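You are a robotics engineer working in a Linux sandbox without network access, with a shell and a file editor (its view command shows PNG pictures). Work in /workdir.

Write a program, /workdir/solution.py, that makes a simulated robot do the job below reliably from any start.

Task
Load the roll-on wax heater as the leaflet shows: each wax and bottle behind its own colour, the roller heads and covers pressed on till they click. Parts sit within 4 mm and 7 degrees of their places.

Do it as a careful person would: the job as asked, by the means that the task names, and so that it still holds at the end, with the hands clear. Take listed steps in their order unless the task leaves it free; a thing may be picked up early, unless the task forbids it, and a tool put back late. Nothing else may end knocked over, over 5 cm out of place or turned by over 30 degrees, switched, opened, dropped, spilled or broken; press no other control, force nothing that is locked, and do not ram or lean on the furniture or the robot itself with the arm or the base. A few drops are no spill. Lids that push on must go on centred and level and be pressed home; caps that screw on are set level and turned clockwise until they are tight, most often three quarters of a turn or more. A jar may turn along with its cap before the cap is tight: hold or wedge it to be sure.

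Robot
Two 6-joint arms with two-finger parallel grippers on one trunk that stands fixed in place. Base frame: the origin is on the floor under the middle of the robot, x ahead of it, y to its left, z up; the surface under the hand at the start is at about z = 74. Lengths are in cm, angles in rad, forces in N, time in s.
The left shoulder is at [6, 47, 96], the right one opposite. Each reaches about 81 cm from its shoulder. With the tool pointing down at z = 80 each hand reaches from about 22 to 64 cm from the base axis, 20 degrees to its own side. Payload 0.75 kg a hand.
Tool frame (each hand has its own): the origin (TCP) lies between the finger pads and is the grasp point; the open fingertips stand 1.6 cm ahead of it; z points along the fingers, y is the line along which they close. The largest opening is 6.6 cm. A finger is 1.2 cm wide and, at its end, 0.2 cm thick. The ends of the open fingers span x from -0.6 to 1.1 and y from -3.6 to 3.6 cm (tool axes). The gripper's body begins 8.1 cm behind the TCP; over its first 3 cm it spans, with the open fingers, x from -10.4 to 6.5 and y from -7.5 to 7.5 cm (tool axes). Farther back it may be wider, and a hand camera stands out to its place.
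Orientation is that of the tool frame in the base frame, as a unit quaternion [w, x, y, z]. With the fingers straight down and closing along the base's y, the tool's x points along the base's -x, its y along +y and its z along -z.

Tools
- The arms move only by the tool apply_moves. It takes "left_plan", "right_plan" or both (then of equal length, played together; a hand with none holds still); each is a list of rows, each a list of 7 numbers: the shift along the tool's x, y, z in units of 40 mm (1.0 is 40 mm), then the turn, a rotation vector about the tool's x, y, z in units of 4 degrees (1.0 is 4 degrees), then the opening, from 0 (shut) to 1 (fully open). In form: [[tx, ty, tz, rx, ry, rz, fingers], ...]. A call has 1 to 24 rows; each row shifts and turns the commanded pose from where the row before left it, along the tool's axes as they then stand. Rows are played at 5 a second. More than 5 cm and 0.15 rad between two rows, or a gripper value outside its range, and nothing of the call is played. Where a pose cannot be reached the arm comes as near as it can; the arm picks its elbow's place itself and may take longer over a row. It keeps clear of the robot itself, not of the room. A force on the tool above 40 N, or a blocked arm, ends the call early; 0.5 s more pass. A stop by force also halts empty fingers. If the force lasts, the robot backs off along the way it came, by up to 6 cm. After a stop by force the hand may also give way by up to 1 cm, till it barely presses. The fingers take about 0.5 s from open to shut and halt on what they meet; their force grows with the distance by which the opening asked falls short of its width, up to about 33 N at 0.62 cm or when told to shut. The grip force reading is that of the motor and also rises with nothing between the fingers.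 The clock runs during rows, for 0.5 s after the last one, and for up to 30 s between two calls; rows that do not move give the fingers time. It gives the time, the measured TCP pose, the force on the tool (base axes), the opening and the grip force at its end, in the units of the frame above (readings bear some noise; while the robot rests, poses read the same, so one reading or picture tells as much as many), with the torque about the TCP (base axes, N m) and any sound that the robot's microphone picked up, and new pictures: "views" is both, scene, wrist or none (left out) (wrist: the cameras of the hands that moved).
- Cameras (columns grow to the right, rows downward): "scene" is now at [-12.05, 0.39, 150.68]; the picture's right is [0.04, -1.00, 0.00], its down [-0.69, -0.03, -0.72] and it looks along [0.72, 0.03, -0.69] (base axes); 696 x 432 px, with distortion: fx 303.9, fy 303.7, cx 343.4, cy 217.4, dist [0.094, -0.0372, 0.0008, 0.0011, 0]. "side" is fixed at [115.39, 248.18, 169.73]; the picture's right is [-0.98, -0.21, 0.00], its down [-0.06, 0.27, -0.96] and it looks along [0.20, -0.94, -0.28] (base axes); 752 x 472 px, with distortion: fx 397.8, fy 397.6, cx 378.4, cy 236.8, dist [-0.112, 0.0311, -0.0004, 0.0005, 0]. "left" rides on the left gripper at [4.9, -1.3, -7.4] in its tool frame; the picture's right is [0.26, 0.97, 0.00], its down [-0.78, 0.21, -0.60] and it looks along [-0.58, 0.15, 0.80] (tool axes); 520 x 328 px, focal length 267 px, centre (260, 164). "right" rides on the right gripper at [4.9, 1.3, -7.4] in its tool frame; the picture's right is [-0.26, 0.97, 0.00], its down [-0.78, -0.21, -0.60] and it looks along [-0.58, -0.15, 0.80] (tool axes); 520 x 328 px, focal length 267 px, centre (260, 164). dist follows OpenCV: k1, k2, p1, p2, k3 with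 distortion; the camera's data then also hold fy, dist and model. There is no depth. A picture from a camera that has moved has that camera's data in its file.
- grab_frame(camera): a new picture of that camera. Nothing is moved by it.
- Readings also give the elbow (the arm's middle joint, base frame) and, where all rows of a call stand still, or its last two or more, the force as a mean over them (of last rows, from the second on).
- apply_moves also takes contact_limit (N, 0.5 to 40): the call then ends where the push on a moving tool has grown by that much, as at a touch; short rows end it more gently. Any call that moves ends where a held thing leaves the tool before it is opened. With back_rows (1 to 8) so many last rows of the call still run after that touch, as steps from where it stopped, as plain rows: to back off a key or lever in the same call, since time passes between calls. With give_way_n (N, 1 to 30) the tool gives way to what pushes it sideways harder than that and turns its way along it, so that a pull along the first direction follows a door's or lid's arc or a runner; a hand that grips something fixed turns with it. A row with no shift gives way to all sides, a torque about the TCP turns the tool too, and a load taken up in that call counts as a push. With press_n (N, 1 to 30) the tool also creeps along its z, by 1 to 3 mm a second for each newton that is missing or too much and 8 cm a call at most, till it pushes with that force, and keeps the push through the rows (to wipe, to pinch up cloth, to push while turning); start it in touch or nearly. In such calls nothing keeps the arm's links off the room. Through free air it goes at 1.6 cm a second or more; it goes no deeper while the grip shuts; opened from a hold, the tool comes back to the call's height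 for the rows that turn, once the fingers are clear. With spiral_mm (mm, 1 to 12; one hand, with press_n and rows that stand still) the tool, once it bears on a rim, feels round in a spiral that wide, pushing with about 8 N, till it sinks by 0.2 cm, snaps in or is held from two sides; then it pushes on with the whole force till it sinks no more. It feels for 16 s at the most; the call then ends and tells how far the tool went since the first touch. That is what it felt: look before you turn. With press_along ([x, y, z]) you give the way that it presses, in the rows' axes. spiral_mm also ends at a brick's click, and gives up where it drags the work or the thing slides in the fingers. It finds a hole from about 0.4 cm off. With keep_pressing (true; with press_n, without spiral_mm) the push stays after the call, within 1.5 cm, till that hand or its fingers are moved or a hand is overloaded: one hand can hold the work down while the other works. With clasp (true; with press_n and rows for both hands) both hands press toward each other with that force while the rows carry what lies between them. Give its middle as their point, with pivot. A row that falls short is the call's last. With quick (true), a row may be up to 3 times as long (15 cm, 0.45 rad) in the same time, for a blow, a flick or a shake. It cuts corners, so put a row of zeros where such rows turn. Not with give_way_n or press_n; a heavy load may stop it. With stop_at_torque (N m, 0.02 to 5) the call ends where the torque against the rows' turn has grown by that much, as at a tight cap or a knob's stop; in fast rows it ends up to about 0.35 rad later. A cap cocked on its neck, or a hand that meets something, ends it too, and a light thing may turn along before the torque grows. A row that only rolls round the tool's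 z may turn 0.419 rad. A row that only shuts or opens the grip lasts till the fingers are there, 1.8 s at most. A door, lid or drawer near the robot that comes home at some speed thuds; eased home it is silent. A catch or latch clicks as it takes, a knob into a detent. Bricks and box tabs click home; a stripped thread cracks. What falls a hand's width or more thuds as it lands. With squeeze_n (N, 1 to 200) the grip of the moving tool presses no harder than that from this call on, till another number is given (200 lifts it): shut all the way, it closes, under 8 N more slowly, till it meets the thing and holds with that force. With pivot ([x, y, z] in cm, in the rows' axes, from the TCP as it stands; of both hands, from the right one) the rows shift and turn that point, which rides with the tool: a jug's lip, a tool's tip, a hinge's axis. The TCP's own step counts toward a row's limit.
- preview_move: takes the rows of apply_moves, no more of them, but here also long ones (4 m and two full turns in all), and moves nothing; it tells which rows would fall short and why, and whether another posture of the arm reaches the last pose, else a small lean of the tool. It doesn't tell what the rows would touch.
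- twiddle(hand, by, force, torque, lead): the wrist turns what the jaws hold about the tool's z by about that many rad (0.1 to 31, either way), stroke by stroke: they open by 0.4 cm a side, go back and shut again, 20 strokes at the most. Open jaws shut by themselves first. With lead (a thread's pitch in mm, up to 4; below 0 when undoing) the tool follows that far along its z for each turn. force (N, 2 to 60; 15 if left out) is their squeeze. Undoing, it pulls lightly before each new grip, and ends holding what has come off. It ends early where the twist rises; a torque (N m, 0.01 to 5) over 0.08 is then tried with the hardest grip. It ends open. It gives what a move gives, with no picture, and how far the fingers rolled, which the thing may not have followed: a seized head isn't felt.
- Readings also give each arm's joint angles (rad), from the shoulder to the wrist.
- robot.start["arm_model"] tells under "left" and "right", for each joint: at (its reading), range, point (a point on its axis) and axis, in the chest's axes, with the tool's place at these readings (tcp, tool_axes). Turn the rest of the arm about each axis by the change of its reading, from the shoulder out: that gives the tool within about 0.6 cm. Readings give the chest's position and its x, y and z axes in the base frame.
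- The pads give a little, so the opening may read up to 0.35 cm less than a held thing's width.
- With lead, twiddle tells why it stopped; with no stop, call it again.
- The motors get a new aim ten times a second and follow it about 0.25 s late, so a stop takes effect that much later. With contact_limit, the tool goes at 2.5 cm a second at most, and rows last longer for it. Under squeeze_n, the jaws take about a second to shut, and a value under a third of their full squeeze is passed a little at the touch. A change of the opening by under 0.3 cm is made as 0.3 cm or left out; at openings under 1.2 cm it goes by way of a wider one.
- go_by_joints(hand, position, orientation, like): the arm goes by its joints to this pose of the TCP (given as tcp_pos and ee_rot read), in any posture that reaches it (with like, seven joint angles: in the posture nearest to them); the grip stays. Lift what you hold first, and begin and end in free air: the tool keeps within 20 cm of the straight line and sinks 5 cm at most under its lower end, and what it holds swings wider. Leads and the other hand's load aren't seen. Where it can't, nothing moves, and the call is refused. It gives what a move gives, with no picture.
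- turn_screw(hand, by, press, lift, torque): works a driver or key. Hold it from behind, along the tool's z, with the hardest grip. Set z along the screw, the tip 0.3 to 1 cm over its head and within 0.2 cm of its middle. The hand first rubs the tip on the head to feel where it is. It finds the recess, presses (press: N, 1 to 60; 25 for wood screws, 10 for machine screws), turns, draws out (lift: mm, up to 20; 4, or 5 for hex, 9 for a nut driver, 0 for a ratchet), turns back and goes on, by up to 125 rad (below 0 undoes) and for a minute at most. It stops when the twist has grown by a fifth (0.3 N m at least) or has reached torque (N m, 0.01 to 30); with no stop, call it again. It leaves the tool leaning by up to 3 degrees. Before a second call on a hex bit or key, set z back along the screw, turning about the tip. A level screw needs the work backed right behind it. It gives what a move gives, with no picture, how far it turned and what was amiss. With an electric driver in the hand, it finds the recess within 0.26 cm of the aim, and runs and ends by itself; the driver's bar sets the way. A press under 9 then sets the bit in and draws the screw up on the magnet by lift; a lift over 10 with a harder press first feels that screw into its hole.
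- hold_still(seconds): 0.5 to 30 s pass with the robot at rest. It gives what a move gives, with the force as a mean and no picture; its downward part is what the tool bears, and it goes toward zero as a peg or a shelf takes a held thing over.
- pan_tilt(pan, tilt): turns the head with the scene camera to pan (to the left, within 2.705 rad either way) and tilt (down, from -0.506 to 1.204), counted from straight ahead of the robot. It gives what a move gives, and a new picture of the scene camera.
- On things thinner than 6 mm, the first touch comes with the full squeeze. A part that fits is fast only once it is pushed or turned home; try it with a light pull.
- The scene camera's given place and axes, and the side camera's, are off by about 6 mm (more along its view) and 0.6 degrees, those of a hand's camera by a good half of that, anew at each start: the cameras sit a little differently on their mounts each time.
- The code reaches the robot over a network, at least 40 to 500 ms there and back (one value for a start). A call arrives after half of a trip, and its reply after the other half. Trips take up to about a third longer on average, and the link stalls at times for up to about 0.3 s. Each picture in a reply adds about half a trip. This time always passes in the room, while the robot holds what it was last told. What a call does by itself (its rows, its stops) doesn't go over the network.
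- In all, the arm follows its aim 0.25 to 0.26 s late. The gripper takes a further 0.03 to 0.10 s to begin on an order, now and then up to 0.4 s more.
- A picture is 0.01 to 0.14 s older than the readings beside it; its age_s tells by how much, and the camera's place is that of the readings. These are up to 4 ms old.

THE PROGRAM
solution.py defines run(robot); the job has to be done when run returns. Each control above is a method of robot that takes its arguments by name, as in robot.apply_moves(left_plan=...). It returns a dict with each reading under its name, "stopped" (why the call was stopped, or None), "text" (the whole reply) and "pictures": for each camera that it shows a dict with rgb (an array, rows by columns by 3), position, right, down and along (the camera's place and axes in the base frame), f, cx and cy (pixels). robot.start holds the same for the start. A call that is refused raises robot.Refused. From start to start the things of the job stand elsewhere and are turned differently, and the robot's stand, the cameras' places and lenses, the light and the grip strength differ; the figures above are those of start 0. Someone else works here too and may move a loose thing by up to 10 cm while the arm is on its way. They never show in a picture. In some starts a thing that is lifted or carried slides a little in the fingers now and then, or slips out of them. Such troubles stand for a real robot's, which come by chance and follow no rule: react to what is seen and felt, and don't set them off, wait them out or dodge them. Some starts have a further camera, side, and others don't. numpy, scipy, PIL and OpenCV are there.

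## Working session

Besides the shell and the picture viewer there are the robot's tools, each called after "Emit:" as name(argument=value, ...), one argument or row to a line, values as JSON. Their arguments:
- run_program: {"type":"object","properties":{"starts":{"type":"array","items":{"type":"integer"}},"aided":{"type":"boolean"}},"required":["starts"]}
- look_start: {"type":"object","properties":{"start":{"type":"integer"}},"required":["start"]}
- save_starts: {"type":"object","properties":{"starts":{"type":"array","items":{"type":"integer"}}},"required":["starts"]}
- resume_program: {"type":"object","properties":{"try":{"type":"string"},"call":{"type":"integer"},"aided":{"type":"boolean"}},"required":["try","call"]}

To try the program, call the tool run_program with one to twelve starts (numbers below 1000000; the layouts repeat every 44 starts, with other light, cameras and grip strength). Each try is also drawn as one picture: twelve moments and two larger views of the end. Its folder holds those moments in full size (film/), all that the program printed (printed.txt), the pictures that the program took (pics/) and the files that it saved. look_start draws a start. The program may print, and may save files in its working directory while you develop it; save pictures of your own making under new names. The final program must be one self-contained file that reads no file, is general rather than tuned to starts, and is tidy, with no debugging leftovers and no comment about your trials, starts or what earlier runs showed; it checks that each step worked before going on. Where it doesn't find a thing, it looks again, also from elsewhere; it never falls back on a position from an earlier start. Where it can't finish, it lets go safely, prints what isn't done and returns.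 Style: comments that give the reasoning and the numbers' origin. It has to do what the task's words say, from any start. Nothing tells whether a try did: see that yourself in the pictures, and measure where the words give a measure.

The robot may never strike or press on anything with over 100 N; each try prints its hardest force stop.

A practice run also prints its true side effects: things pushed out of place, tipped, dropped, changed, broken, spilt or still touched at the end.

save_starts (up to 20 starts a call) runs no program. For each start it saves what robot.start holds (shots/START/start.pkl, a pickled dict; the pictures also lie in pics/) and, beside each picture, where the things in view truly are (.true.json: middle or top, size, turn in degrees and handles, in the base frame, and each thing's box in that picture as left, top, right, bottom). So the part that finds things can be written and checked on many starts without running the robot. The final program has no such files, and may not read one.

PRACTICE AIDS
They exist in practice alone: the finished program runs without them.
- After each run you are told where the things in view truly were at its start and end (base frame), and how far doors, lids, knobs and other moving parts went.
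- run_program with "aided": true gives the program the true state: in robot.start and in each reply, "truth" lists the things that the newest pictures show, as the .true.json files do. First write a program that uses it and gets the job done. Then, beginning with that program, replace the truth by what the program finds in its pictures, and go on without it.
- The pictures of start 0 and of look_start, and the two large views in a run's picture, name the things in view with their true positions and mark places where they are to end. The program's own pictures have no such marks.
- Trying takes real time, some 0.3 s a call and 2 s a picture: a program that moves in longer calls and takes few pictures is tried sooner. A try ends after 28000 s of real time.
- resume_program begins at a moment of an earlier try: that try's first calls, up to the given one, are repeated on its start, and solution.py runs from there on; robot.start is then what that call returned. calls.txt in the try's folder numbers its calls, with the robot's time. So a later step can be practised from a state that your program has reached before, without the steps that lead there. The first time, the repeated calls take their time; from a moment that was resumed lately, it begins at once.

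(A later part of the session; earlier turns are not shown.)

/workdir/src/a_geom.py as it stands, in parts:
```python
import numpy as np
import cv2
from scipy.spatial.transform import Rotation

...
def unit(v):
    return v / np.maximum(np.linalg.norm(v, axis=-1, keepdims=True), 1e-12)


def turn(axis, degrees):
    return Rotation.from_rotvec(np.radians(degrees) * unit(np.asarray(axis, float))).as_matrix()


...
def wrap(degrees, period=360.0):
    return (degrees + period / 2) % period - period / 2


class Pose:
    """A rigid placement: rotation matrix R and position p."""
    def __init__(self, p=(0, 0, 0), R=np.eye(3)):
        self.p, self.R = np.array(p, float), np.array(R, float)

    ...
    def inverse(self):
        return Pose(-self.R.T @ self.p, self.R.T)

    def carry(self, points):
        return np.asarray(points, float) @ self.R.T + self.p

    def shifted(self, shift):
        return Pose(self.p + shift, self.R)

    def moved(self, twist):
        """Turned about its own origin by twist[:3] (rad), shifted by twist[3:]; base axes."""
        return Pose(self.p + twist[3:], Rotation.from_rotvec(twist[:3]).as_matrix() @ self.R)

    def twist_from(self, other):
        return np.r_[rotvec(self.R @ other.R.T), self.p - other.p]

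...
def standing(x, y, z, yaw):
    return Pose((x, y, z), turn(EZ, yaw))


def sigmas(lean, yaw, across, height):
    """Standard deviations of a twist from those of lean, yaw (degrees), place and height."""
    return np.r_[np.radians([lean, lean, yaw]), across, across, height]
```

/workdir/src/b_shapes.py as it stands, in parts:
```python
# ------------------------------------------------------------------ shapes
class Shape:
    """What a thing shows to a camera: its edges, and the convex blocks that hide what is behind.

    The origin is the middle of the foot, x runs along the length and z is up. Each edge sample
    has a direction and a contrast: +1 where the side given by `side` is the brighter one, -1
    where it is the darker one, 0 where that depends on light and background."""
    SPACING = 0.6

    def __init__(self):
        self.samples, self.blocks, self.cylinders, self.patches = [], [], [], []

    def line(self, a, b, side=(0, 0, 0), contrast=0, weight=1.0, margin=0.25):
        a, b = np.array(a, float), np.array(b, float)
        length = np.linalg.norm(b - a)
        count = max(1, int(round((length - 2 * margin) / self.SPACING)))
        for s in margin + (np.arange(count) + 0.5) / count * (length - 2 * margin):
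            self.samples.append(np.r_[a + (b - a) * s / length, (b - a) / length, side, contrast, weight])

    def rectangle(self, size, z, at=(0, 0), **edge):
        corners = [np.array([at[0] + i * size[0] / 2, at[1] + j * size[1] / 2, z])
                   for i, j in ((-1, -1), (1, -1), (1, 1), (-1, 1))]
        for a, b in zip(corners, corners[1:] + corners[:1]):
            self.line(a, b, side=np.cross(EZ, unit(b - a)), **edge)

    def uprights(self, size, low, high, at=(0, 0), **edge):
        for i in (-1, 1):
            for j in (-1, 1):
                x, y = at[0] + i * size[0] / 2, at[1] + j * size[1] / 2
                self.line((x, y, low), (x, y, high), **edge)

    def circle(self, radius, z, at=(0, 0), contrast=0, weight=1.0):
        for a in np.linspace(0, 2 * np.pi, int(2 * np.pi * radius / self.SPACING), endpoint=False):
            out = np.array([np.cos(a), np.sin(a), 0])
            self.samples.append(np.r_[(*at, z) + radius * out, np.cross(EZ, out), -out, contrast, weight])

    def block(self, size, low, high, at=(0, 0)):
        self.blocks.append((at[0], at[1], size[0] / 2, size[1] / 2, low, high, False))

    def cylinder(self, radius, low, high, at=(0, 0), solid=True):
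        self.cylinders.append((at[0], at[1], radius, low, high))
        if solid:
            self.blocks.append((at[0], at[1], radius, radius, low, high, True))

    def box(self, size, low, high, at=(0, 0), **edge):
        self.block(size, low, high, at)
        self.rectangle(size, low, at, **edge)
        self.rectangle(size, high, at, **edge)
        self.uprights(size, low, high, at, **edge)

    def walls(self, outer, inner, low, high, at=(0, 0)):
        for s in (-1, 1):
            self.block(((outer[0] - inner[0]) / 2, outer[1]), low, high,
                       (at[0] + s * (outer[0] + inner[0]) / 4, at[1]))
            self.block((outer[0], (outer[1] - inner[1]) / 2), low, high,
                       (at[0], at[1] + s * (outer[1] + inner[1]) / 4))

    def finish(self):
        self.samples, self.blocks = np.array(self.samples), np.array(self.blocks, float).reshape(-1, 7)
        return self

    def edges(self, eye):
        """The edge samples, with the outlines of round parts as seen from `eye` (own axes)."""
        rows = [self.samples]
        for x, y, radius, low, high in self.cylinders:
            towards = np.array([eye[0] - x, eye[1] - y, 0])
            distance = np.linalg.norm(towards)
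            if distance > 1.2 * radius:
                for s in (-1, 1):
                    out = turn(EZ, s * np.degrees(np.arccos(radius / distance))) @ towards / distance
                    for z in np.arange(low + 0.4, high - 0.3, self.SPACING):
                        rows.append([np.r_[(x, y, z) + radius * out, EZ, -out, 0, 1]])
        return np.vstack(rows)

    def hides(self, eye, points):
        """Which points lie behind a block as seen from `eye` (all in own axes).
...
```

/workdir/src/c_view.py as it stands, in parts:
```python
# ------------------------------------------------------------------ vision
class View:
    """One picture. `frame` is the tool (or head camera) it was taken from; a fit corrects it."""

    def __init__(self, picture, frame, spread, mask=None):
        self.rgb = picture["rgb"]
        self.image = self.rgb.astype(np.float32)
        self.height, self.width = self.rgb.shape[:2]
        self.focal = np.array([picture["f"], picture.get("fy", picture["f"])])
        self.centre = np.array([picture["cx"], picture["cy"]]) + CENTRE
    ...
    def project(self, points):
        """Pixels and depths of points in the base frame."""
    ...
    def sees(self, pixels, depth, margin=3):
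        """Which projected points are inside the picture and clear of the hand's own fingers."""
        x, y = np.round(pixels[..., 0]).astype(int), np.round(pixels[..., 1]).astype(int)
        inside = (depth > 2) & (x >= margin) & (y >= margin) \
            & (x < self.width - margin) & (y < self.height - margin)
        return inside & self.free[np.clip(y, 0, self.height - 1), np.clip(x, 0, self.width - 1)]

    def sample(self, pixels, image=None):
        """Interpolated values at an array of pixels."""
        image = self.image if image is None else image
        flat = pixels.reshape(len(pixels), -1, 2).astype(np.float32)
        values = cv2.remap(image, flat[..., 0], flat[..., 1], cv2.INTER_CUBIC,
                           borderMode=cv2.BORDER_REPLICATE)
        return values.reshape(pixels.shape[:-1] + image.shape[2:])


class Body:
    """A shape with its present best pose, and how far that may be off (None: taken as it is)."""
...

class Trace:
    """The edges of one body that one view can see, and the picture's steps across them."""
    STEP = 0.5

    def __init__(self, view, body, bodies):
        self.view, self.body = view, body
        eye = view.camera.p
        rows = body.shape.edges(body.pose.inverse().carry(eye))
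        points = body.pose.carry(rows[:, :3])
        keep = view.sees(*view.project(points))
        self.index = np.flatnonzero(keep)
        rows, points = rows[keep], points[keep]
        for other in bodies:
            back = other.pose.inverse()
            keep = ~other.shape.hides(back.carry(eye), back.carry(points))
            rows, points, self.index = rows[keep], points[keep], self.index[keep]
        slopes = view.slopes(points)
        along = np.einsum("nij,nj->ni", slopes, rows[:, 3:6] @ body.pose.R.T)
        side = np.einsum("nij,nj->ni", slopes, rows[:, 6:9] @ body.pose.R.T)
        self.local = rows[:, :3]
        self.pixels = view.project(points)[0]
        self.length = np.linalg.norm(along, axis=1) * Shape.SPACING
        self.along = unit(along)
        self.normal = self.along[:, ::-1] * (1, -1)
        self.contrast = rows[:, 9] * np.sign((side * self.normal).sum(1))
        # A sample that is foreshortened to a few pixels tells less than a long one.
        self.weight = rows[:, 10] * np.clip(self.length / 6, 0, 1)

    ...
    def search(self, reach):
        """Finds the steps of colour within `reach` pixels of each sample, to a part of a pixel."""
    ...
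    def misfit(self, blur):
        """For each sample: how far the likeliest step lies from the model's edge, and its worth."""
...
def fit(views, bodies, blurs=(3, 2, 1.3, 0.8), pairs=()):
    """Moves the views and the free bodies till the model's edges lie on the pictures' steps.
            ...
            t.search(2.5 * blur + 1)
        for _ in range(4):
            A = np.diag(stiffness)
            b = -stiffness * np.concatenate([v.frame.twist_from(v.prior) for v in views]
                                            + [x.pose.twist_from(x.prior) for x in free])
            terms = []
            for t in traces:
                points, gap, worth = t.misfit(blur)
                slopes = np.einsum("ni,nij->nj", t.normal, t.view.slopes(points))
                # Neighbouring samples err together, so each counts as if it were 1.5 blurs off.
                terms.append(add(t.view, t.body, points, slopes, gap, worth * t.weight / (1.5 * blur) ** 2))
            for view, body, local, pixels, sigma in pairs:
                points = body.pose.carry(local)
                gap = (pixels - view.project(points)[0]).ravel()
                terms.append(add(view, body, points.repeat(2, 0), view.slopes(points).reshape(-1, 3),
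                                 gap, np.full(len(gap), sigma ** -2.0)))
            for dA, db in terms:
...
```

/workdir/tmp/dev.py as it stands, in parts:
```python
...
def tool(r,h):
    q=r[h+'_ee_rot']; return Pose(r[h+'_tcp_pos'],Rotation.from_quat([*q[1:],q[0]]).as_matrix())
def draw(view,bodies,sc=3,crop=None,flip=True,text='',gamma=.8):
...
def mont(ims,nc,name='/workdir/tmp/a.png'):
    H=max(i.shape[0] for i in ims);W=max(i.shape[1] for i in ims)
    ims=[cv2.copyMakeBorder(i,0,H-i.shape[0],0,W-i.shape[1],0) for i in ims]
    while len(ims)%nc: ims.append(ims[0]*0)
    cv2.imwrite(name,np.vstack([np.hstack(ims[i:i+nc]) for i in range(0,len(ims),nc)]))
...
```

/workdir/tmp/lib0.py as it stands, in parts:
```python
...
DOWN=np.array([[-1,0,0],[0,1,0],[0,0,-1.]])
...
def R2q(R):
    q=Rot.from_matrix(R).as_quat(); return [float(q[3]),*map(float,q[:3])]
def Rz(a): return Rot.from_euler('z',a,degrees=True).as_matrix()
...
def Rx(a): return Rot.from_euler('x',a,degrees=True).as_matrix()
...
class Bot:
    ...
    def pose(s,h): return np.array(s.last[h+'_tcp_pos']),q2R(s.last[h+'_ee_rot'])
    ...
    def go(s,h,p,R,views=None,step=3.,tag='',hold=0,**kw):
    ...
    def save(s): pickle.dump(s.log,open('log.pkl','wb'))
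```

View /workdir/tmp/a.png

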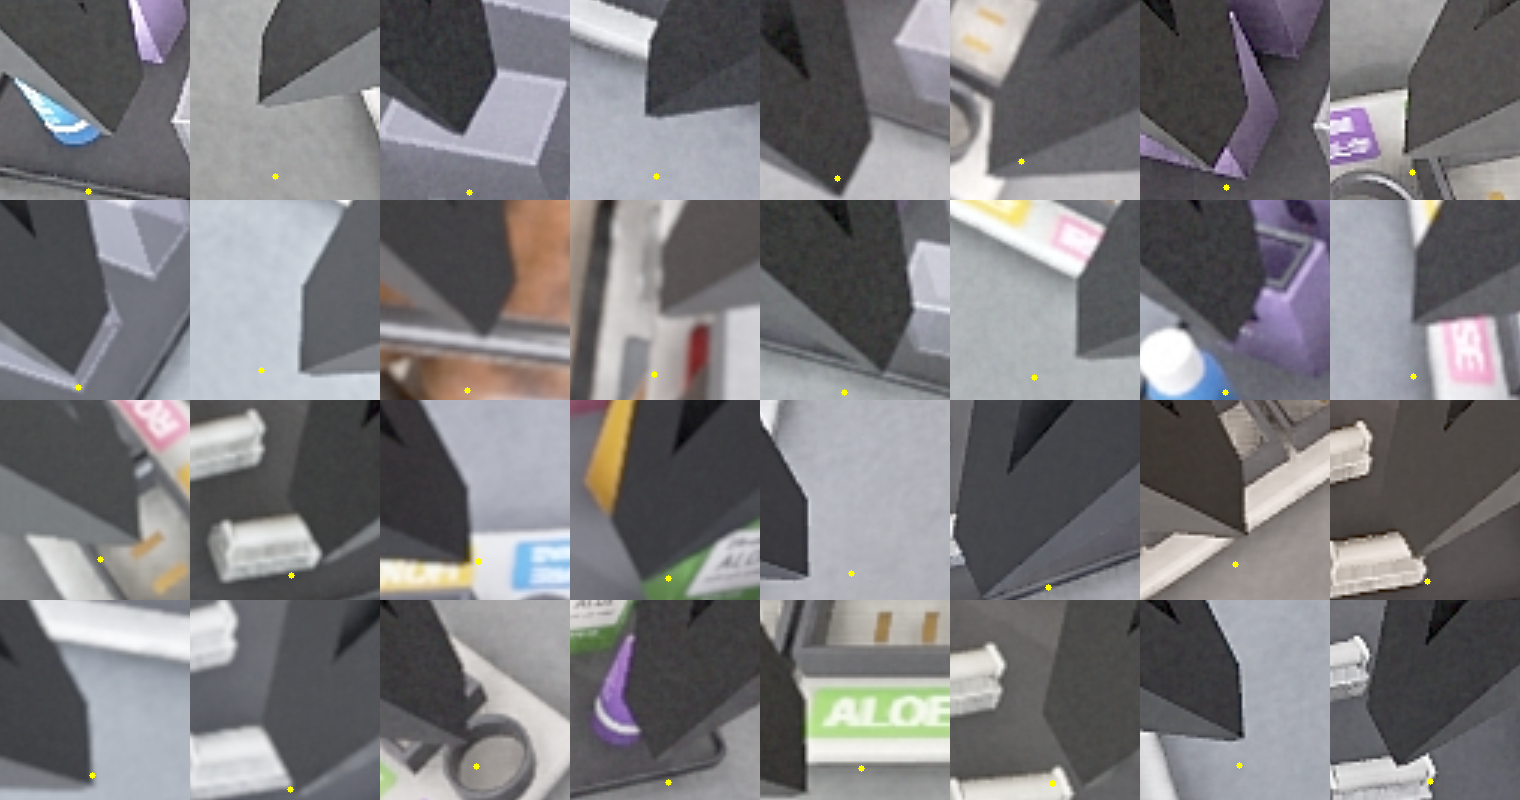

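```bash
cd /workdir; python3 - <<'E'
s=open('src/b_shapes.py').read()
s=s.replace('''    def __init__(self):
        self.samples, self.blocks, self.cylinders, self.patches = [], [], [], []
''','''    def __init__(self, clear=False):
        self.samples, self.blocks, self.rods, self.spots = [], [], [], []
        self.clear = clear
''')
s=s.replace('''    def cylinder(self, radius, low, high, at=(0, 0), solid=True):
        self.cylinders.append((at[0], at[1], radius, low, high))
        if solid:
            self.blocks.append((at[0], at[1], radius, radius, low, high, True))
''','''    def rod(self, a, b, radius):
        self.rods.append((np.array(a, float), np.array(b, float), radius))

    def cylinder(self, radius, low, high, at=(0, 0)):
        self.rod((*at, low), (*at, high), radius)
        self.blocks.append((at[0], at[1], radius, radius, low, high, True))

    def paint(self, colour, xs, ys, zs):
        """Marks a grid of points on the surface as having this colour."""
        self.spots += [(x, y, z, COLOURS.index(colour)) for x in xs for y in ys for z in zs]
''')
s=s.replace('''np.array(self.blocks, float).reshape(-1, 7)
''','''np.array(self.blocks, float).reshape(-1, 7)
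        self.spots = np.array(self.spots, float).reshape(-1, 4)
''')
a=s.index('        for x, y, radius, low, high in self.cylinders'); b=s.index('        return np.vstack(rows)')
s=s[:a]+'''        for a, b, radius in self.rods:
            axis = unit(b - a)
            towards = eye - a - axis * (axis @ (eye - a))
            cos = min(radius / max(np.linalg.norm(towards), 1e-6), 1)
            steps = np.arange(0.4, np.linalg.norm(b - a) - 0.3, self.SPACING)[:, None]
            for s in (-1, 1):
                out = cos * unit(towards) + s * np.sqrt(1 - cos ** 2) * np.cross(axis, unit(towards))
                rows.append(np.c_[a + radius * out + steps * axis,
                                  np.tile(np.r_[axis, -out, 0, 1], (len(steps), 1))])
'''+s[b:]
s=s.replace("class Shape:",'''COLOURS = ("blue", "honey", "rose", "aloe", "purple", "pale", "dark")


class Shape:''')
open('src/b_shapes.py','w').write(s)
s=open('src/c_view.py').read()
s=s.replace('''        for other in bodies:
            back = other.pose.inverse()
            keep = ~other.shape.hides(back.carry(eye), back.carry(points))
            rows, points, self.index = rows[keep], points[keep], self.index[keep]
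''','''        keep = in_sight(eye, points, body, bodies)
        rows, points, self.index = rows[keep], points[keep], self.index[keep]
''')
s=s.replace('''class Trace:''','''def in_sight(eye, points, owner, bodies):
    """Which points of `owner` no body hides. Clear plastic hides only its own far edges."""
    keep = np.ones(len(points), bool)
    for body in bodies:
        if body is owner or not body.shape.clear:
            back = body.pose.inverse()
            keep[keep] = ~body.shape.hides(back.carry(eye), back.carry(points[keep]))
    return keep


class Trace:''')
s=s.replace('''    def sample(self, pixels, image=None):''','''    @cached_property
    def edge_maps(self):
        """For each of 16 directions, how much like an edge across it each pixel's surroundings are."""
        smooth = cv2.GaussianBlur(self.image, (0, 0), 0.9)
        gx, gy = (cv2.Sobel(smooth, cv2.CV_32F, dx, 1 - dx) / 8 for dx in (1, 0))
        xx, yy, xy = (cv2.GaussianBlur(m.mean(2), (0, 0), 0.7) for m in (gx * gx, gy * gy, gx * gy))
        strength = np.hypot(xx - yy, 2 * xy)
        angle = 0.5 * np.arctan2(2 * xy, xx - yy)
        # Strong and faint edges count alike from 3 grey levels a pixel on; only ridges count.
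        ridge = strength / np.maximum(cv2.dilate(strength, np.ones((3, 3), np.uint8)), 1e-3)
        edge = strength / (strength + 3.0 ** 2) * ridge ** 2
        maps = []
        for k in range(16):
            match = edge * np.cos(angle - k * np.pi / 16) ** 24
            match = cv2.GaussianBlur(cv2.dilate(match, np.ones((3, 3), np.uint8)), (0, 0), 1.2)
            # Print and clutter have edges everywhere, which is no evidence of this one.
            maps.append(match - 0.7 * cv2.blur(match, (25, 25)))
        return np.array(maps) * self.free

    @cached_property
    def colour_maps(self):
        """For each of COLOURS, how much like it each pixel is (0 to 1)."""
        smooth = cv2.GaussianBlur(self.image, (0, 0), 0.7)
        # The table and the fingers are grey and fill most of a picture: they give the colour cast.
        plain = smooth[::4, ::4].reshape(-1, 3) + 1
        plain = plain[(np.ptp(plain, axis=1) < 0.3 * plain.max(1)) & (plain.max(1) > 40) & (plain.max(1) < 235)]
        if len(plain):
            smooth = smooth / np.median(plain / plain.mean(1, keepdims=True), 0).astype(np.float32)
        hue, saturation, value = cv2.split(cv2.cvtColor(smooth, cv2.COLOR_RGB2HSV))
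        vivid = np.clip((saturation - 0.12) / 0.12, 0, 1) * np.clip((saturation * value - 10) / 10, 0, 1)
        maps = [vivid * np.clip((width - np.abs(wrap(hue - middle))) / 8 + 0.5, 0, 1) for middle, width in HUES]
        level = max(np.median(value), 50)
        maps.append((1 - vivid) * np.clip((value / level - 1.05) / 0.35, 0, 1))
        maps.append((1 - vivid) * np.clip((0.95 - value / level) / 0.25, 0, 1))
        return np.array(maps, np.float32) * self.free

    def sample(self, pixels, image=None):''')
s=s.replace('''class View:''','''# Middle and half width of the hues (degrees) of the first five COLOURS, measured on the parts.
HUES = ((205, 22), (42, 17), (335, 22), (105, 30), (270, 24))


class View:''')
s+='''
def scan(view, movers, bodies, shifts):
    """How well the picture shows the movers at each of these shifts: (edges, colours), 0 to 1.

    A sample that a shift takes out of sight counts as not found."""
    eye = view.camera.p
    edge_parts, colour_parts = [], []
    for body in movers:
        t = Trace(view, body, bodies)
        direction = np.round(np.arctan2(t.normal[:, 1], t.normal[:, 0]) * 16 / np.pi).astype(int) % 16
        edge_parts.append(np.c_[body.pose.carry(t.local), direction, t.weight])
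        points = body.pose.carry(body.shape.spots[:, :3])
        keep = view.sees(*view.project(points)) & in_sight(eye, points, body, bodies)
        colour_parts.append(np.c_[points, body.shape.spots[:, 3], np.ones(len(points))][keep])
    scores = []
    for parts, maps, least in ((edge_parts, view.edge_maps, 4), (colour_parts, view.colour_maps, 2)):
        rows = np.vstack(parts)
        rows = rows[::1 + len(rows) // 300]
        slopes = view.slopes(rows[:, :3]).reshape(-1, 3).astype(np.float32)
        pixels = (shifts.astype(np.float32) @ slopes.T).reshape(len(shifts), -1, 2) + view.project(rows[:, :3])[0]
        x = np.clip(pixels[..., 0] + 0.5, 0, view.width - 1).astype(int)
        y = np.clip(pixels[..., 1] + 0.5, 0, view.height - 1).astype(int)
        scores.append(maps[rows[:, 3].astype(int), y, x] @ rows[:, 4] / max(rows[:, 4].sum(), least))
    return scores


def grid(u, v, reach, step):
    """Shifts along the directions u and v, on a disc."""
    ticks = np.arange(-int(reach / step), int(reach / step) + 1) * step
    a, b = (m.ravel() for m in np.meshgrid(ticks, ticks))
    keep = np.hypot(a, b) <= reach
    return a[keep, None] * u + b[keep, None] * v


def lock(view, bodies, reach=2.5, rolls=(0, -2, 2, -4, 4, -6, 6), tries=3):
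    """Corrects a view whose place is some cm and degrees off, against bodies taken as they are."""
    start, camera = view.frame, view.camera
    fixed = [Body(b.shape, b.pose) for b in bodies]
    distance = min(np.linalg.norm(b.pose.p - camera.p) for b in bodies)
    shifts = grid(camera.R[:, 0], camera.R[:, 1], reach, 2 * distance / view.focal[0])
    guesses = []
    for roll in rolls:
        rolled = Pose(camera.p, turn(camera.R[:, 2], roll) @ camera.R) * view.mount.inverse()
        view.frame = rolled
        edges, colours = scan(view, fixed, fixed, shifts)
        best = np.argmax(edges + 0.5 * colours)
        guesses.append((edges[best] + 0.5 * colours[best], rolled.shifted(-shifts[best])))
    results = []
    for _, view.frame in sorted(guesses, key=lambda g: -g[0])[:tries]:
        results.append((fit([view], fixed, (3.5, 2.5, 1.6, 1.0)), view.frame))
    amount, view.frame = max(results, key=lambda r: r[0], default=(0, start))
    return amount

'''
open('src/c_view.py','w').write(s)
s=open('src/a_geom.py').read()
s=s.replace("import numpy as np\nimport cv2\n","from functools import cached_property\n\nimport cv2\nimport numpy as np\n")
open('src/a_geom.py','w').write(s)
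E
cat > tmp/models.py <<'E'
D=dict(
dock=dict(H=1.2,top=3.2,rtop=3.4,pitch=8.0,sy=.7,ox=7.6,oy=5.0,ix=6.6,iy=4.0,rx=14.6,ro=2.1,ri=1.7,ly=-3.4,lw=6.6,lh=2.2,ew=3.6,px=34.3,py=9.6,cx=7.0,cy=4.4),
piece=dict(w=6.4,d=3.8,h=7.9,cw=5.9,cd=3.3,top=8.5,iw=5.55,id=2.95,ww=1.6,wz=5.4,wh=1.),
cart=dict(w=5.,d=2.4,h=9.9,nw=4.4,nd=1.6,nh=10.45,top=10.6,tw=4.1,td=1.3,lw=3.9,l0=2.8,l1=7.4),
head=dict(w=5.,d=2.4,h=1.2,cd=1.5,top=2.8,cw=5.,rz=2.05,rr=.65),
cover=dict(w=6.4,d=3.8,h=5.9),
bottle=dict(r=1.6,h=6.6,cr=1.15,c0=7.5,top=9.45,b0=.9,b1=1.4))
def dock(H,top,rtop,pitch,sy,ox,oy,ix,iy,rx,ro,ri,ly,lw,lh,ew,px,py,cx,cy):
    s=Shape(); s.block((34.2,9.5),0,H-.1)
    s.rectangle((px,py),H-.1,contrast=1,weight=.3,margin=.8)
    for k,c in zip((-1,0,1),('honey','rose','aloe')):
        at=(k*pitch,sy)
        s.walls((ox,oy),(ix,iy),H,top-.25,at); s.walls((ox,oy),(cx,cy),H,top,at)
        s.rectangle((ox,oy),H,at,contrast=-1); s.rectangle((ox,oy),top,at,weight=.7); s.uprights((ox,oy),H,top,at,weight=.7)
        s.rectangle((ix,iy),H,at,contrast=1); s.rectangle((cx,cy),top,at,weight=.3)
        s.rectangle((lw,lh),H,(k*pitch,ly),margin=.4)
        s.paint(c,k*pitch+np.linspace(-2.8,2.8,5),(ly-.8,ly+.8),(H,))
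    for k,c in zip((-1,1),('blue','purple')):
        at=(k*rx,sy)
        s.cylinder(ro,H,rtop,at); s.circle(ro,H,at,contrast=-1); s.circle(ro,rtop,at,weight=.7)
        s.rectangle((ew,lh),H,(k*rx,ly),margin=.4)
        s.paint(c,k*rx+np.array([-1.4,-1.2,1.2,1.4]),(ly-.6,ly+.6),(H,))
    return s.finish()
def piece(w,d,h,cw,cd,top,iw,id,ww,wz,wh):
    s=Shape(); s.box((w,d),0,h); s.box((cw,cd),h,top,weight=.7); s.rectangle((iw,id),top,weight=.3)
    for k in (-1,1):
        for j in (-1,1): s.line((j*ww/2,k*d/2,wz-wh/2),(j*ww/2,k*d/2,wz+wh/2),side=(j,0,0),contrast=1,margin=0)
    s.paint('purple',(-2.4,2.4),(-d/2,d/2),(2.6,4.8,7)); s.paint('purple',(-w/2,w/2),(-1,1),(2.6,4.8,7))
    return s.finish()
def cart(w,d,h,nw,nd,nh,top,tw,td,lw,l0,l1,colour='aloe'):
    s=Shape(); s.box((w,d),0,h); s.box((nw,nd),h,nh,weight=.5); s.rectangle((tw,td),top,weight=.5); s.block((tw,td),nh,top)
    for y in (-d/2,d/2):
        for j in (-1,1): s.line((j*lw/2,y,l0),(j*lw/2,y,l1),side=(-j,0,0),contrast=1)
        for z,j in ((l0,1),(l1,-1)): s.line((-lw/2,y,z),(lw/2,y,z),side=(0,0,j),contrast=1)
    s.paint(colour,(-1.8,0,1.8),(-d/2,d/2),(.7,8,9.3)); s.paint(colour,(-w/2,w/2),(-.6,.6),(1,5,9)); s.paint(colour,(-1.5,0,1.5),(0,),(top,))
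    return s.finish()
def head(w,d,h,cd,top,cw,rz,rr):
    s=Shape(); s.box((w,d),0,h); s.rod((-2.2,0,rz),(2.2,0,rz),rr); s.block((4.6,.9),h,rz+.45)
    for k in (-1,1):
        s.block((.25,cd),h,top,(k*(cw/2-.125),0))
        s.line((k*cw/2,-cd/2,top),(k*cw/2,cd/2,top))
        for j in (-1,1): s.line((k*cw/2,j*cd/2,h),(k*cw/2,j*cd/2,top))
    s.paint('pale',(-1.8,0,1.8),(-d/2,d/2),(.7,)); s.paint('pale',(-1.8,0,1.8),(0,),(2.7,))
    return s.finish()
def cover(w,d,h):
    s=Shape(clear=True); s.box((w,d),0,h); return s.finish()
def bottle(r,h,cr,c0,top,b0,b1,colour='blue'):
    s=Shape(); s.cylinder(r,0,h); s.cylinder(cr,c0,top); s.block((2,2),h,c0)
    s.circle(cr,top); s.circle(cr,c0); s.circle(r,b0);s.circle(r,b1); s.circle(r-.1,0.05,weight=.5)
    s.paint(colour,(-r,r),(0,),(2.5,4,6)); s.paint(colour,(0,),(-r,r),(2.5,4,6)); s.paint('pale',(-.5,.5),(-.5,.5),(top,))
    return s.finish()
def kind_of(name):
    for k,n in (('dock','dock'),('piece','piece'),('cart','cartridge'),('head','roller'),('cover','cover'),('bottle','bottle')):
        if n in name: return k
def make(name,dims=None):
    k=kind_of(name); kw=dict(dims or D[k])
    if k=='cart': kw['colour']=name.split()[0]
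    if k=='bottle': kw['colour']='blue' if 'clean' in name else 'purple'
    return globals()[k](**kw)
def mask(hand,grow=22):
    m=np.zeros((328,520),'u1')
    cv2.fillPoly(m,[np.array([(186,238),(184,215),(73,0),(0,0),(0,218)]),np.array([(365,192),(354,173),(387,0),(520,0),(520,110)])],1)
    m=m[::-1,::-1] if hand=='right' else m[::-1]
    return cv2.dilate(np.ascontiguousarray(m),cv2.getStructuringElement(2,(grow+1,grow+1)))==0
def truth_bodies(T):
    out=[]
    for t in T:
        if kind_of(t['name']):
            b=Body(make(t['name']),standing(*t['centre'][:2],t['foot_top_z'][0],t['yaw']),sigmas(.05,.3,.03,.03)); b.name=t['name']; out.append(b)
    return out
E
cat > tmp/cal.py <<'E'
exec(open('/workdir/tmp/dev.py').read()); exec(open('/workdir/tmp/models.py').read())
L=pickle.load(open('runs/004_start0/log.pkl','rb'))
B=truth_bodies(json.load(open('shots/0/pics/000_scene.true.json'))['things'])
V={}
for i in [*range(10,17),*range(18,22),*range(23,27),*range(28,32),*range(33,37)]:
    r=L[i]; h=list(r['pictures'])[0]
    v=View(r['pictures'][h],tool(r,h),sigmas(3,3,.8,.8),mask(h)); v.hand=h; v.i=i; v.q=r[h+'_joint angles']
    near=[b for b in B if np.linalg.norm(b.pose.p-v.camera.p)<36 and v.sees(*v.project(b.pose.p+[0,0,2]),margin=-60)]
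    t=time.time(); a=lock(v,near); v.near=near; V[i]=v
    tw=v.frame.twist_from(v.read); print(i,h,r['tag'],len(near),round(a),np.degrees(tw[:3]),tw[3:],round(time.time()-t,1))
pickle.dump({i:v.frame.twist_from(v.read) for i,v in V.items()},open('tmp/tw.pkl','wb'))
mont([draw(V[i],V[i].near,1.5,text=str(i)) for i in (11,16,20,24,29,35)],2)
E
python3 tmp/cal.py
```

```text
10 right dock 2 227 [-0.27 -0.54 -2.36] [-0.05  0.61 -0.17] 0.4
11 right dock 1 208 [ 0.57 -0.13 -2.37] [-0.24  0.04 -0.11] 0.4
12 right dock 1 147 [ 0.25 -0.6  -2.41] [-0.33 -0.3  -0.23] 0.3
13 right dock 1 122 [-0.5   0.36 -2.16] [-0.48 -0.32 -0.36] 0.4
14 right dock 1 185 [ 0.45  0.72 -1.77] [-0.35  0.34 -0.02] 0.4
15 right dock 2 162 [ 0.93 -0.18 -1.8 ] [ 0.05  0.85 -0.16] 0.4Traceback (most recent call last):
  File "/workdir/tmp/cal.py", line 9, in <module>
    t=time.time(); a=lock(v,near); v.near=near; V[i]=v
                     ~~~~^^^^^^^^
  File "<string>", line 275, in lock
ValueError: min() iterable argument is empty
```

View /workdir/tmp/a.png

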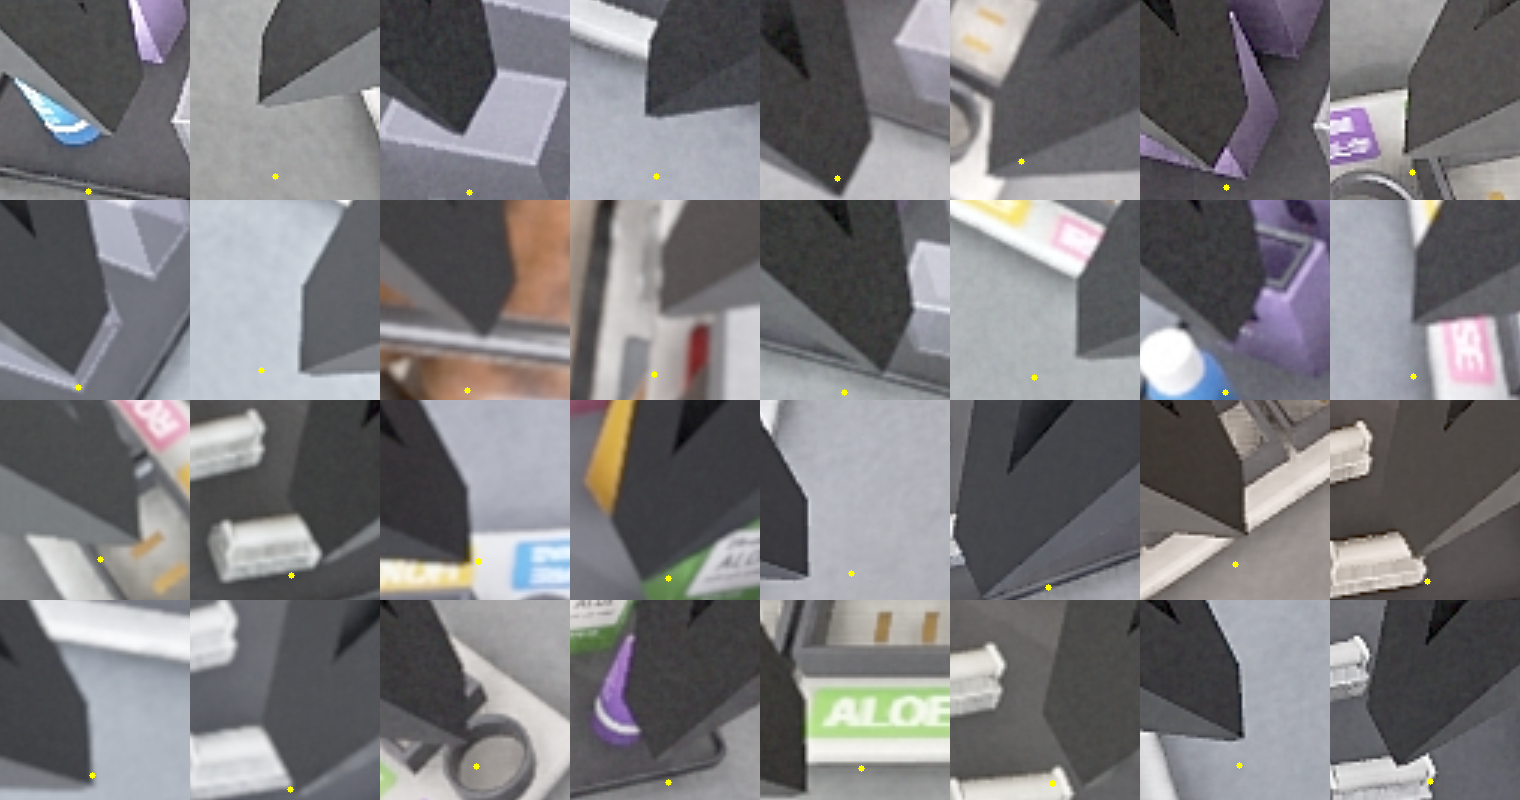

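```bash
cd /workdir; cat >> tmp/models.py <<'E'
def calibrate(views,bodies,rounds=(2,1.5,1.2,1,.8,.8,.8,.8),fixed=(),sd=.1):
    keys=[(k,n) for k in D for n in D[k] if (k,n) not in fixed and any(kind_of(b.name)==k for b in bodies)]
    x0=np.array([D[k][n] for k,n in keys])
    items=list(views)+[b for b in bodies]; slot={id(x):slice(6*k,6*k+6) for k,x in enumerate(items)}; n0=6*len(items)
    stiff=np.concatenate([1/x.spread**2 for x in items]+[np.full(len(keys),sd**-2)])
    for blur in rounds:
      for it in range(2):
        for b in bodies: b.shape=make(b.name)
        pert={}
        for b in bodies:
            for j,(k,n) in enumerate(keys):
                if k==kind_of(b.name) and (k,n) not in pert:
                    dd=dict(D[k]); dd[n]+=1e-6; pert[(k,n)]=make(b.name,dd)
        A=np.diag(stiff); g=-stiff*np.concatenate([v.frame.twist_from(v.prior) for v in views]+[b.pose.twist_from(b.prior) for b in bodies]+[np.array([D[k][n] for k,n in keys])-x0])
        for v in views:
            for b in v.near:
                t=Trace(v,b,v.near)
                if not len(t): continue
                t.search(2.5*blur+1); P,gap,w=t.misfit(blur); S=np.einsum('ni,nij->nj',t.normal,v.slopes(P))
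                J=np.zeros((len(gap),len(stiff))); J[:,slot[id(v)]]=-np.c_[np.cross(P-v.frame.p,S),S]; J[:,slot[id(b)]]=np.c_[np.cross(P-b.pose.p,S),S]
                eye=b.pose.inverse().carry(v.camera.p); e0=b.shape.edges(eye)
                for j,(k,n) in enumerate(keys):
                    if k==kind_of(b.name):
                        e1=pert[(k,n)].edges(eye)
                        if e1.shape==e0.shape: J[:,n0+j]=(((e1-e0)[t.index,:3]/1e-6)@b.pose.R.T*S).sum(1)
                w=w*t.weight/(1.5*blur)**2; A+=J.T@(J*w[:,None]); g+=J.T@(w*gap)
        st=np.linalg.solve(A,g)
        for v in views: v.frame=v.frame.moved(st[slot[id(v)]])
        for b in bodies: b.pose=b.pose.moved(st[slot[id(b)]])
        for j,(k,n) in enumerate(keys): D[k][n]+=st[n0+j]
    sdv=np.sqrt(np.diag(np.linalg.inv(A)))[n0:]
    for kk in D: print(kk,' '.join('%s=%.2f(%d)'%(n,D[k][n],round(100*s)) for (k,n),s in zip(keys,sdv) if k==kk))
    for b in bodies: b.shape=make(b.name)
E
cat > tmp/cal.py <<'E'
exec(open('/workdir/tmp/dev.py').read()); exec(open('/workdir/tmp/models.py').read())
L=pickle.load(open('runs/004_start0/log.pkl','rb'))
B=truth_bodies(json.load(open('shots/0/pics/000_scene.true.json'))['things'])
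V={}
for i in [*range(10,17),*range(18,22),*range(23,27),*range(28,32),*range(33,37)]:
    r=L[i]; h=list(r['pictures'])[0]
    v=View(r['pictures'][h],tool(r,h),sigmas(3,3,.8,.8),mask(h)); v.hand=h; v.i=i; v.q=r[h+'_joint angles']
    near=[b for b in B if np.linalg.norm(b.pose.p-v.camera.p)<36 and len(Trace(v,b,[b]))>5]
    a=lock(v,near); v.near=near; V[i]=v
calibrate(list(V.values()),B)
for i,v in V.items():
    tw=v.frame.twist_from(v.read); print(i,v.hand,np.degrees(tw[:3]),tw[3:],'tool axes',np.degrees(tw[:3])@v.read.R,tw[3:]@v.read.R)
pickle.dump(({i:v.frame.twist_from(v.read) for i,v in V.items()},D),open('tmp/tw.pkl','wb'))
mont([draw(V[i],V[i].near,2.6,(170,60,200,220),text=str(i)) for i in (11,12,20,24,29,35)],3)
E
python3 tmp/cal.py
```

```text
dock H=1.32(5) top=3.29(5) rtop=3.30(6) pitch=7.96(1) sy=0.76(1) ox=7.55(2) oy=4.90(2) ix=6.53(4) iy=3.97(3) rx=14.54(2) ro=2.02(1) ri=1.70(10) ly=-3.19(1) lw=6.55(3) lh=2.18(1) ew=3.55(4) px=34.30(10) py=9.68(3) cx=6.94(4) cy=4.21(3)
piece w=6.42(2) d=3.82(1) h=7.74(2) cw=5.77(3) cd=3.14(2) top=8.44(2) iw=5.71(5) id=2.86(3) ww=1.78(5) wz=5.40(10) wh=1.00(10)
cart w=5.04(2) d=2.44(1) h=9.74(2) nw=4.19(4) nd=1.54(2) nh=10.36(3) top=10.54(3) tw=4.09(7) td=1.24(3) lw=4.06(3) l0=2.57(3) l1=7.41(3)
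head w=5.03(2) d=2.47(2) h=1.36(2) cd=1.38(6) top=2.66(4) cw=5.00(3) rz=2.13(2) rr=0.66(1)
cover w=6.40(2) d=3.78(1) h=5.76(2)
bottle r=1.63(1) h=6.60(10) cr=1.15(1) c0=7.49(3) top=9.33(3) b0=1.38(3) b1=1.40(3)
10 right [-0.34 -0.85 -2.31] [-0.02  0.65 -0.33] tool axes [ 0.37 -0.65  2.37] [-0.27  0.61  0.3 ]
11 right [ 0.56 -0.63 -2.27] [-0.28  0.24 -0.34] tool axes [ 0.14 -0.74  2.3 ] [-0.17  0.35  0.32]
12 right [-0.51 -1.17 -2.26] [-0.46  0.08 -0.27] tool axes [0.6  0.92 2.35] [-0.28  0.39  0.24]
13 right [-1.25  0.   -1.92] [-0.53  0.05 -0.22] tool axes [0.14 1.14 1.98] [-0.17  0.47  0.29]
14 right [ 0.28  0.23 -1.74] [-0.27  0.66 -0.18] tool axes [ 0.21 -0.14  1.76] [-0.35  0.56  0.31]
15 right [ 0.81 -0.27 -1.94] [ 0.12  0.94 -0.16] tool axes [-0.03 -0.54  2.05] [-0.41  0.82  0.28]
16 right [-0.02 -0.56 -2.08] [-0.39  0.12 -0.34] tool axes [0.44 0.24 2.09] [-0.28  0.31  0.33]
18 right [-0.15 -0.96 -1.84] [ 0.26  0.58 -0.33] tool axes [ 0.1  -0.99  1.83] [-0.27  0.57  0.33]
19 right [ 1.44 -0.29 -1.22] [ 0.34  0.88 -0.07] tool axes [-0.7  -0.29  1.75] [-0.26  0.88  0.22]
20 right [ 0.4   0.04 -1.68] [-0.09  0.67 -0.2 ] tool axes [ 0.21 -0.24  1.7 ] [-0.27  0.57  0.31]
21 right [ 0.6  -1.41 -1.51] [ 0.68  0.28 -0.13] tool axes [-1.  -0.2  1.9] [-0.05  0.73  0.15]
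23 right [-0.72 -0.48 -2.02] [ 0.27  0.45 -0.3 ] tool axes [ 0.62 -0.51  2.04] [-0.28  0.45  0.29]
24 right [ 0.32 -1.17 -1.79] [ 0.68  0.38 -0.16] tool axes [-0.42 -0.7   2.  ] [-0.21  0.73  0.24]
25 right [-0.13 -1.66 -1.72] [ 0.74 -0.03 -0.12] tool axes [-0.83 -0.41  2.21] [-0.1   0.72  0.17]
26 right [-0.61 -1.06 -2.07] [ 0.47 -0.43 -0.27] tool axes [-0.93  0.01  2.21] [-0.11  0.62  0.28]
28 left [0.62 2.17 1.93] [-0.76  0.13  0.12] tool axes [-0.56  2.16 -1.96] [ 0.76  0.13 -0.1 ]
29 left [-0.36  2.47  1.63] [-0.78  0.46 -0.31] tool axes [ 1.27  1.63 -2.15] [ 0.94 -0.14  0.02]
30 left [-0.91  2.27  1.15] [-0.33  0.47 -0.12] tool axes [ 1.73 -0.49 -2.  ] [ 0.53 -0.24 -0.1 ]
31 left [-0.41  2.21  1.61] [0.14 0.84 0.04] tool axes [ 1.44 -1.44 -1.86] [ 0.78 -0.29 -0.17]
33 left [1.04 1.77 1.86] [-0.6   0.49 -0.01] tool axes [-0.99  1.76 -1.9 ] [0.6  0.48 0.02]
34 left [ 1.38 -0.17  2.75] [-0.05  0.93 -0.55] tool axes [-2.51 -0.17 -1.78] [0.3  0.93 0.47]
35 left [1.29 0.73 2.3 ] [-0.25  0.21 -0.26] tool axes [-2.1  -0.28 -1.74] [0.14 0.32 0.22]
36 left [1.71 0.92 2.19] [ 0.28 -0.1  -0.3 ] tool axes [-1.96 -1.53 -1.55] [ 0.16 -0.29  0.26]
```

View /workdir/tmp/a.png

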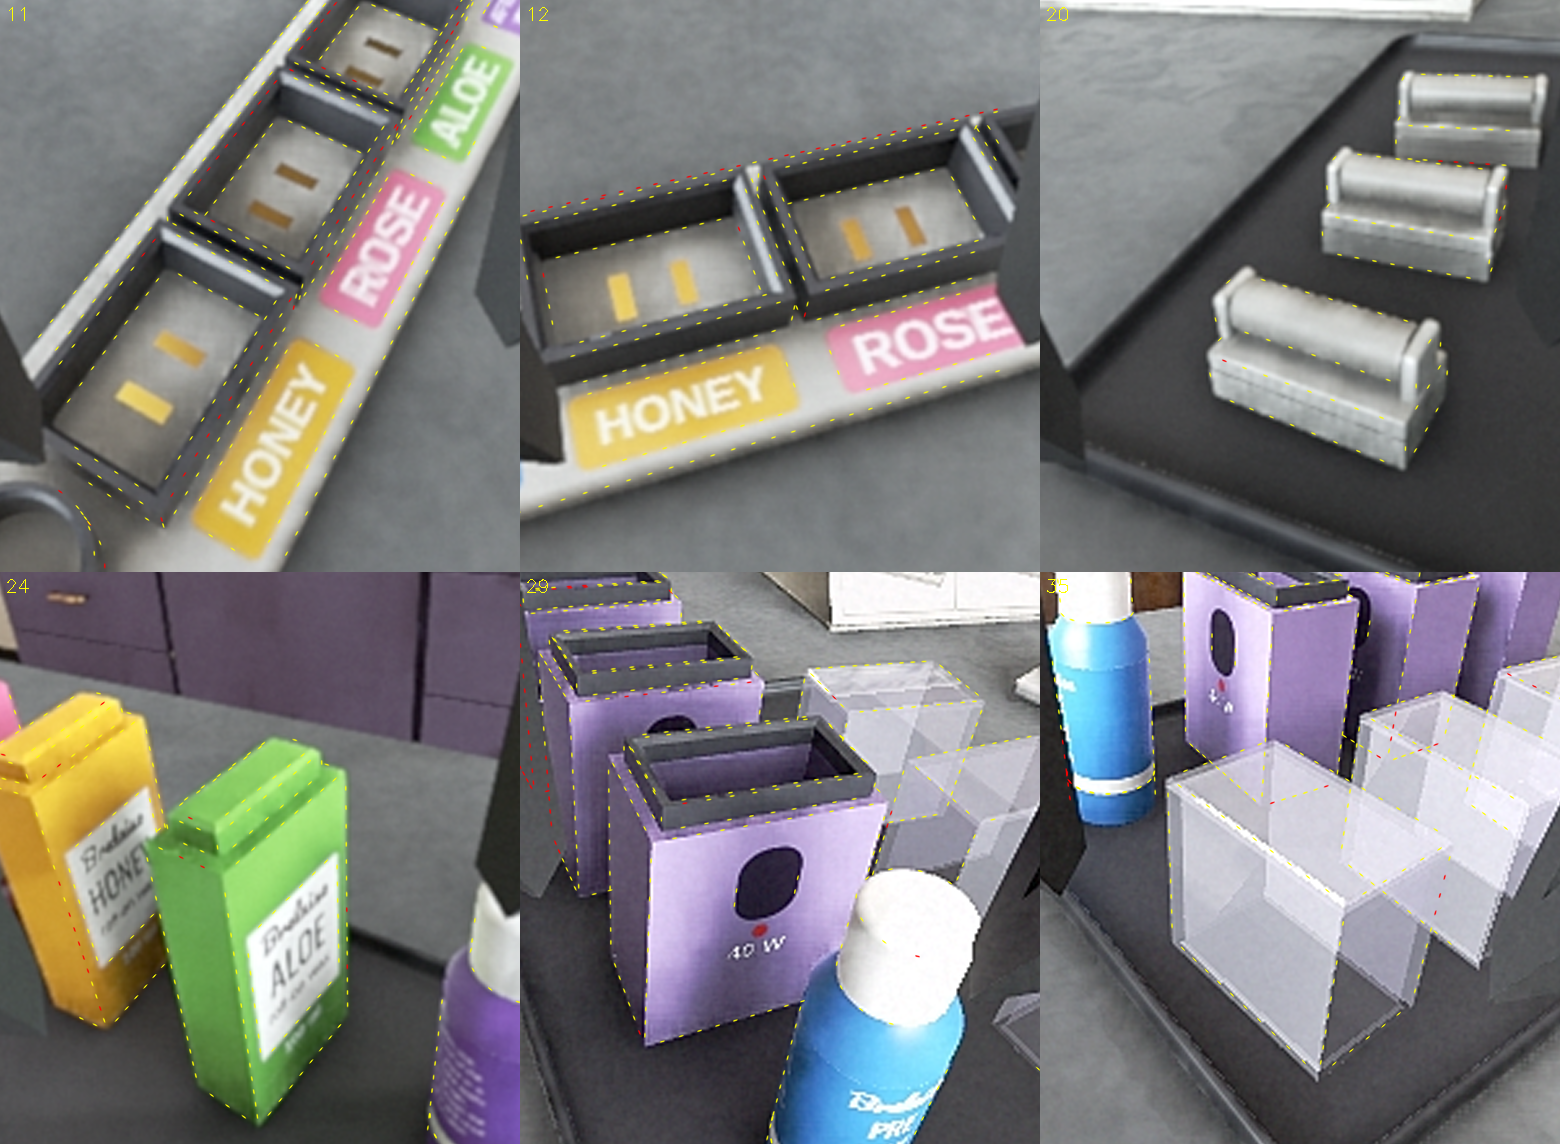

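```bash
cd /workdir; cat tmp/lib0.py > solution.py; cat >> solution.py <<'E'
def run(robot):
    b=Bot(robot)
    b.go('right',[34,-30,100],DOWN)
    h='left'
    R=Rx(-22)@Rz(90)@DOWN
    print(R)
    p=np.array([34,0,92.])
    b.go(h,p+[0,0,5],R)
    b.go(h,p,R)
    for ax in range(3):
        d=np.eye(3)[ax]
        for s in (1,2,3,4,5,6,4,2,0,-2,-4,-6,-4,-2,0):
            b.go(h,p+d*s*.2,R,tag='ax%d'%ax)
    r=robot.hold_still(seconds=5); print(r['text']); b.last=r
    for amp in (1.,.5):
      for start in ([2,2,2],[-2,2,-2],[2,-2,-2]):
        b.go(h,p+start,R)
        rows=[];cur=np.array(start,float)
        for k in range(12):
            nxt=np.array([1,1,1.])*amp*(-1)**k*(1-k/11)
            rows.append([*map(float,R.T@(nxt-cur)/4),0,0,0,1]); cur=nxt
        b.last=robot.apply_moves(left_plan=rows); b.cmd[h]=(p,R)
        print('dither',amp,b.pose(h)[0]-p)
    b.op[h]=0
    b.go(h,[30,8,78],R,hold=3)
    for lim in (4,8):
        p0,R0=b.cmd[h]
        r=robot.apply_moves(left_plan=b.rows(h,p0,R0,p0-[0,0,5],R0,.5),contact_limit=lim); print(r['text']); b.last=r; b.cmd[h]=b.pose(h)
        for k in range(4): b.go(h,b.cmd[h][0]-[0,0,.4],R,hold=2,tag='press')
        b.go(h,[30,8,78],R)
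    r=robot.apply_moves(left_plan=[[0,0,0,0,0,0,0]]*15,press_n=12,press_along=[float(v) for v in R.T@[0,0,-1]]); print(r['text'])
    print(robot.preview_move(left_plan=[[0,0,-2,0,0,0,0],[0,0,20,0,0,0,0]]))
    r=robot.go_by_joints(hand=h,position=[30,8,85],orientation=R2q(R)); print(r['text'])
    b.save()
E
```

```text
(no output)
```

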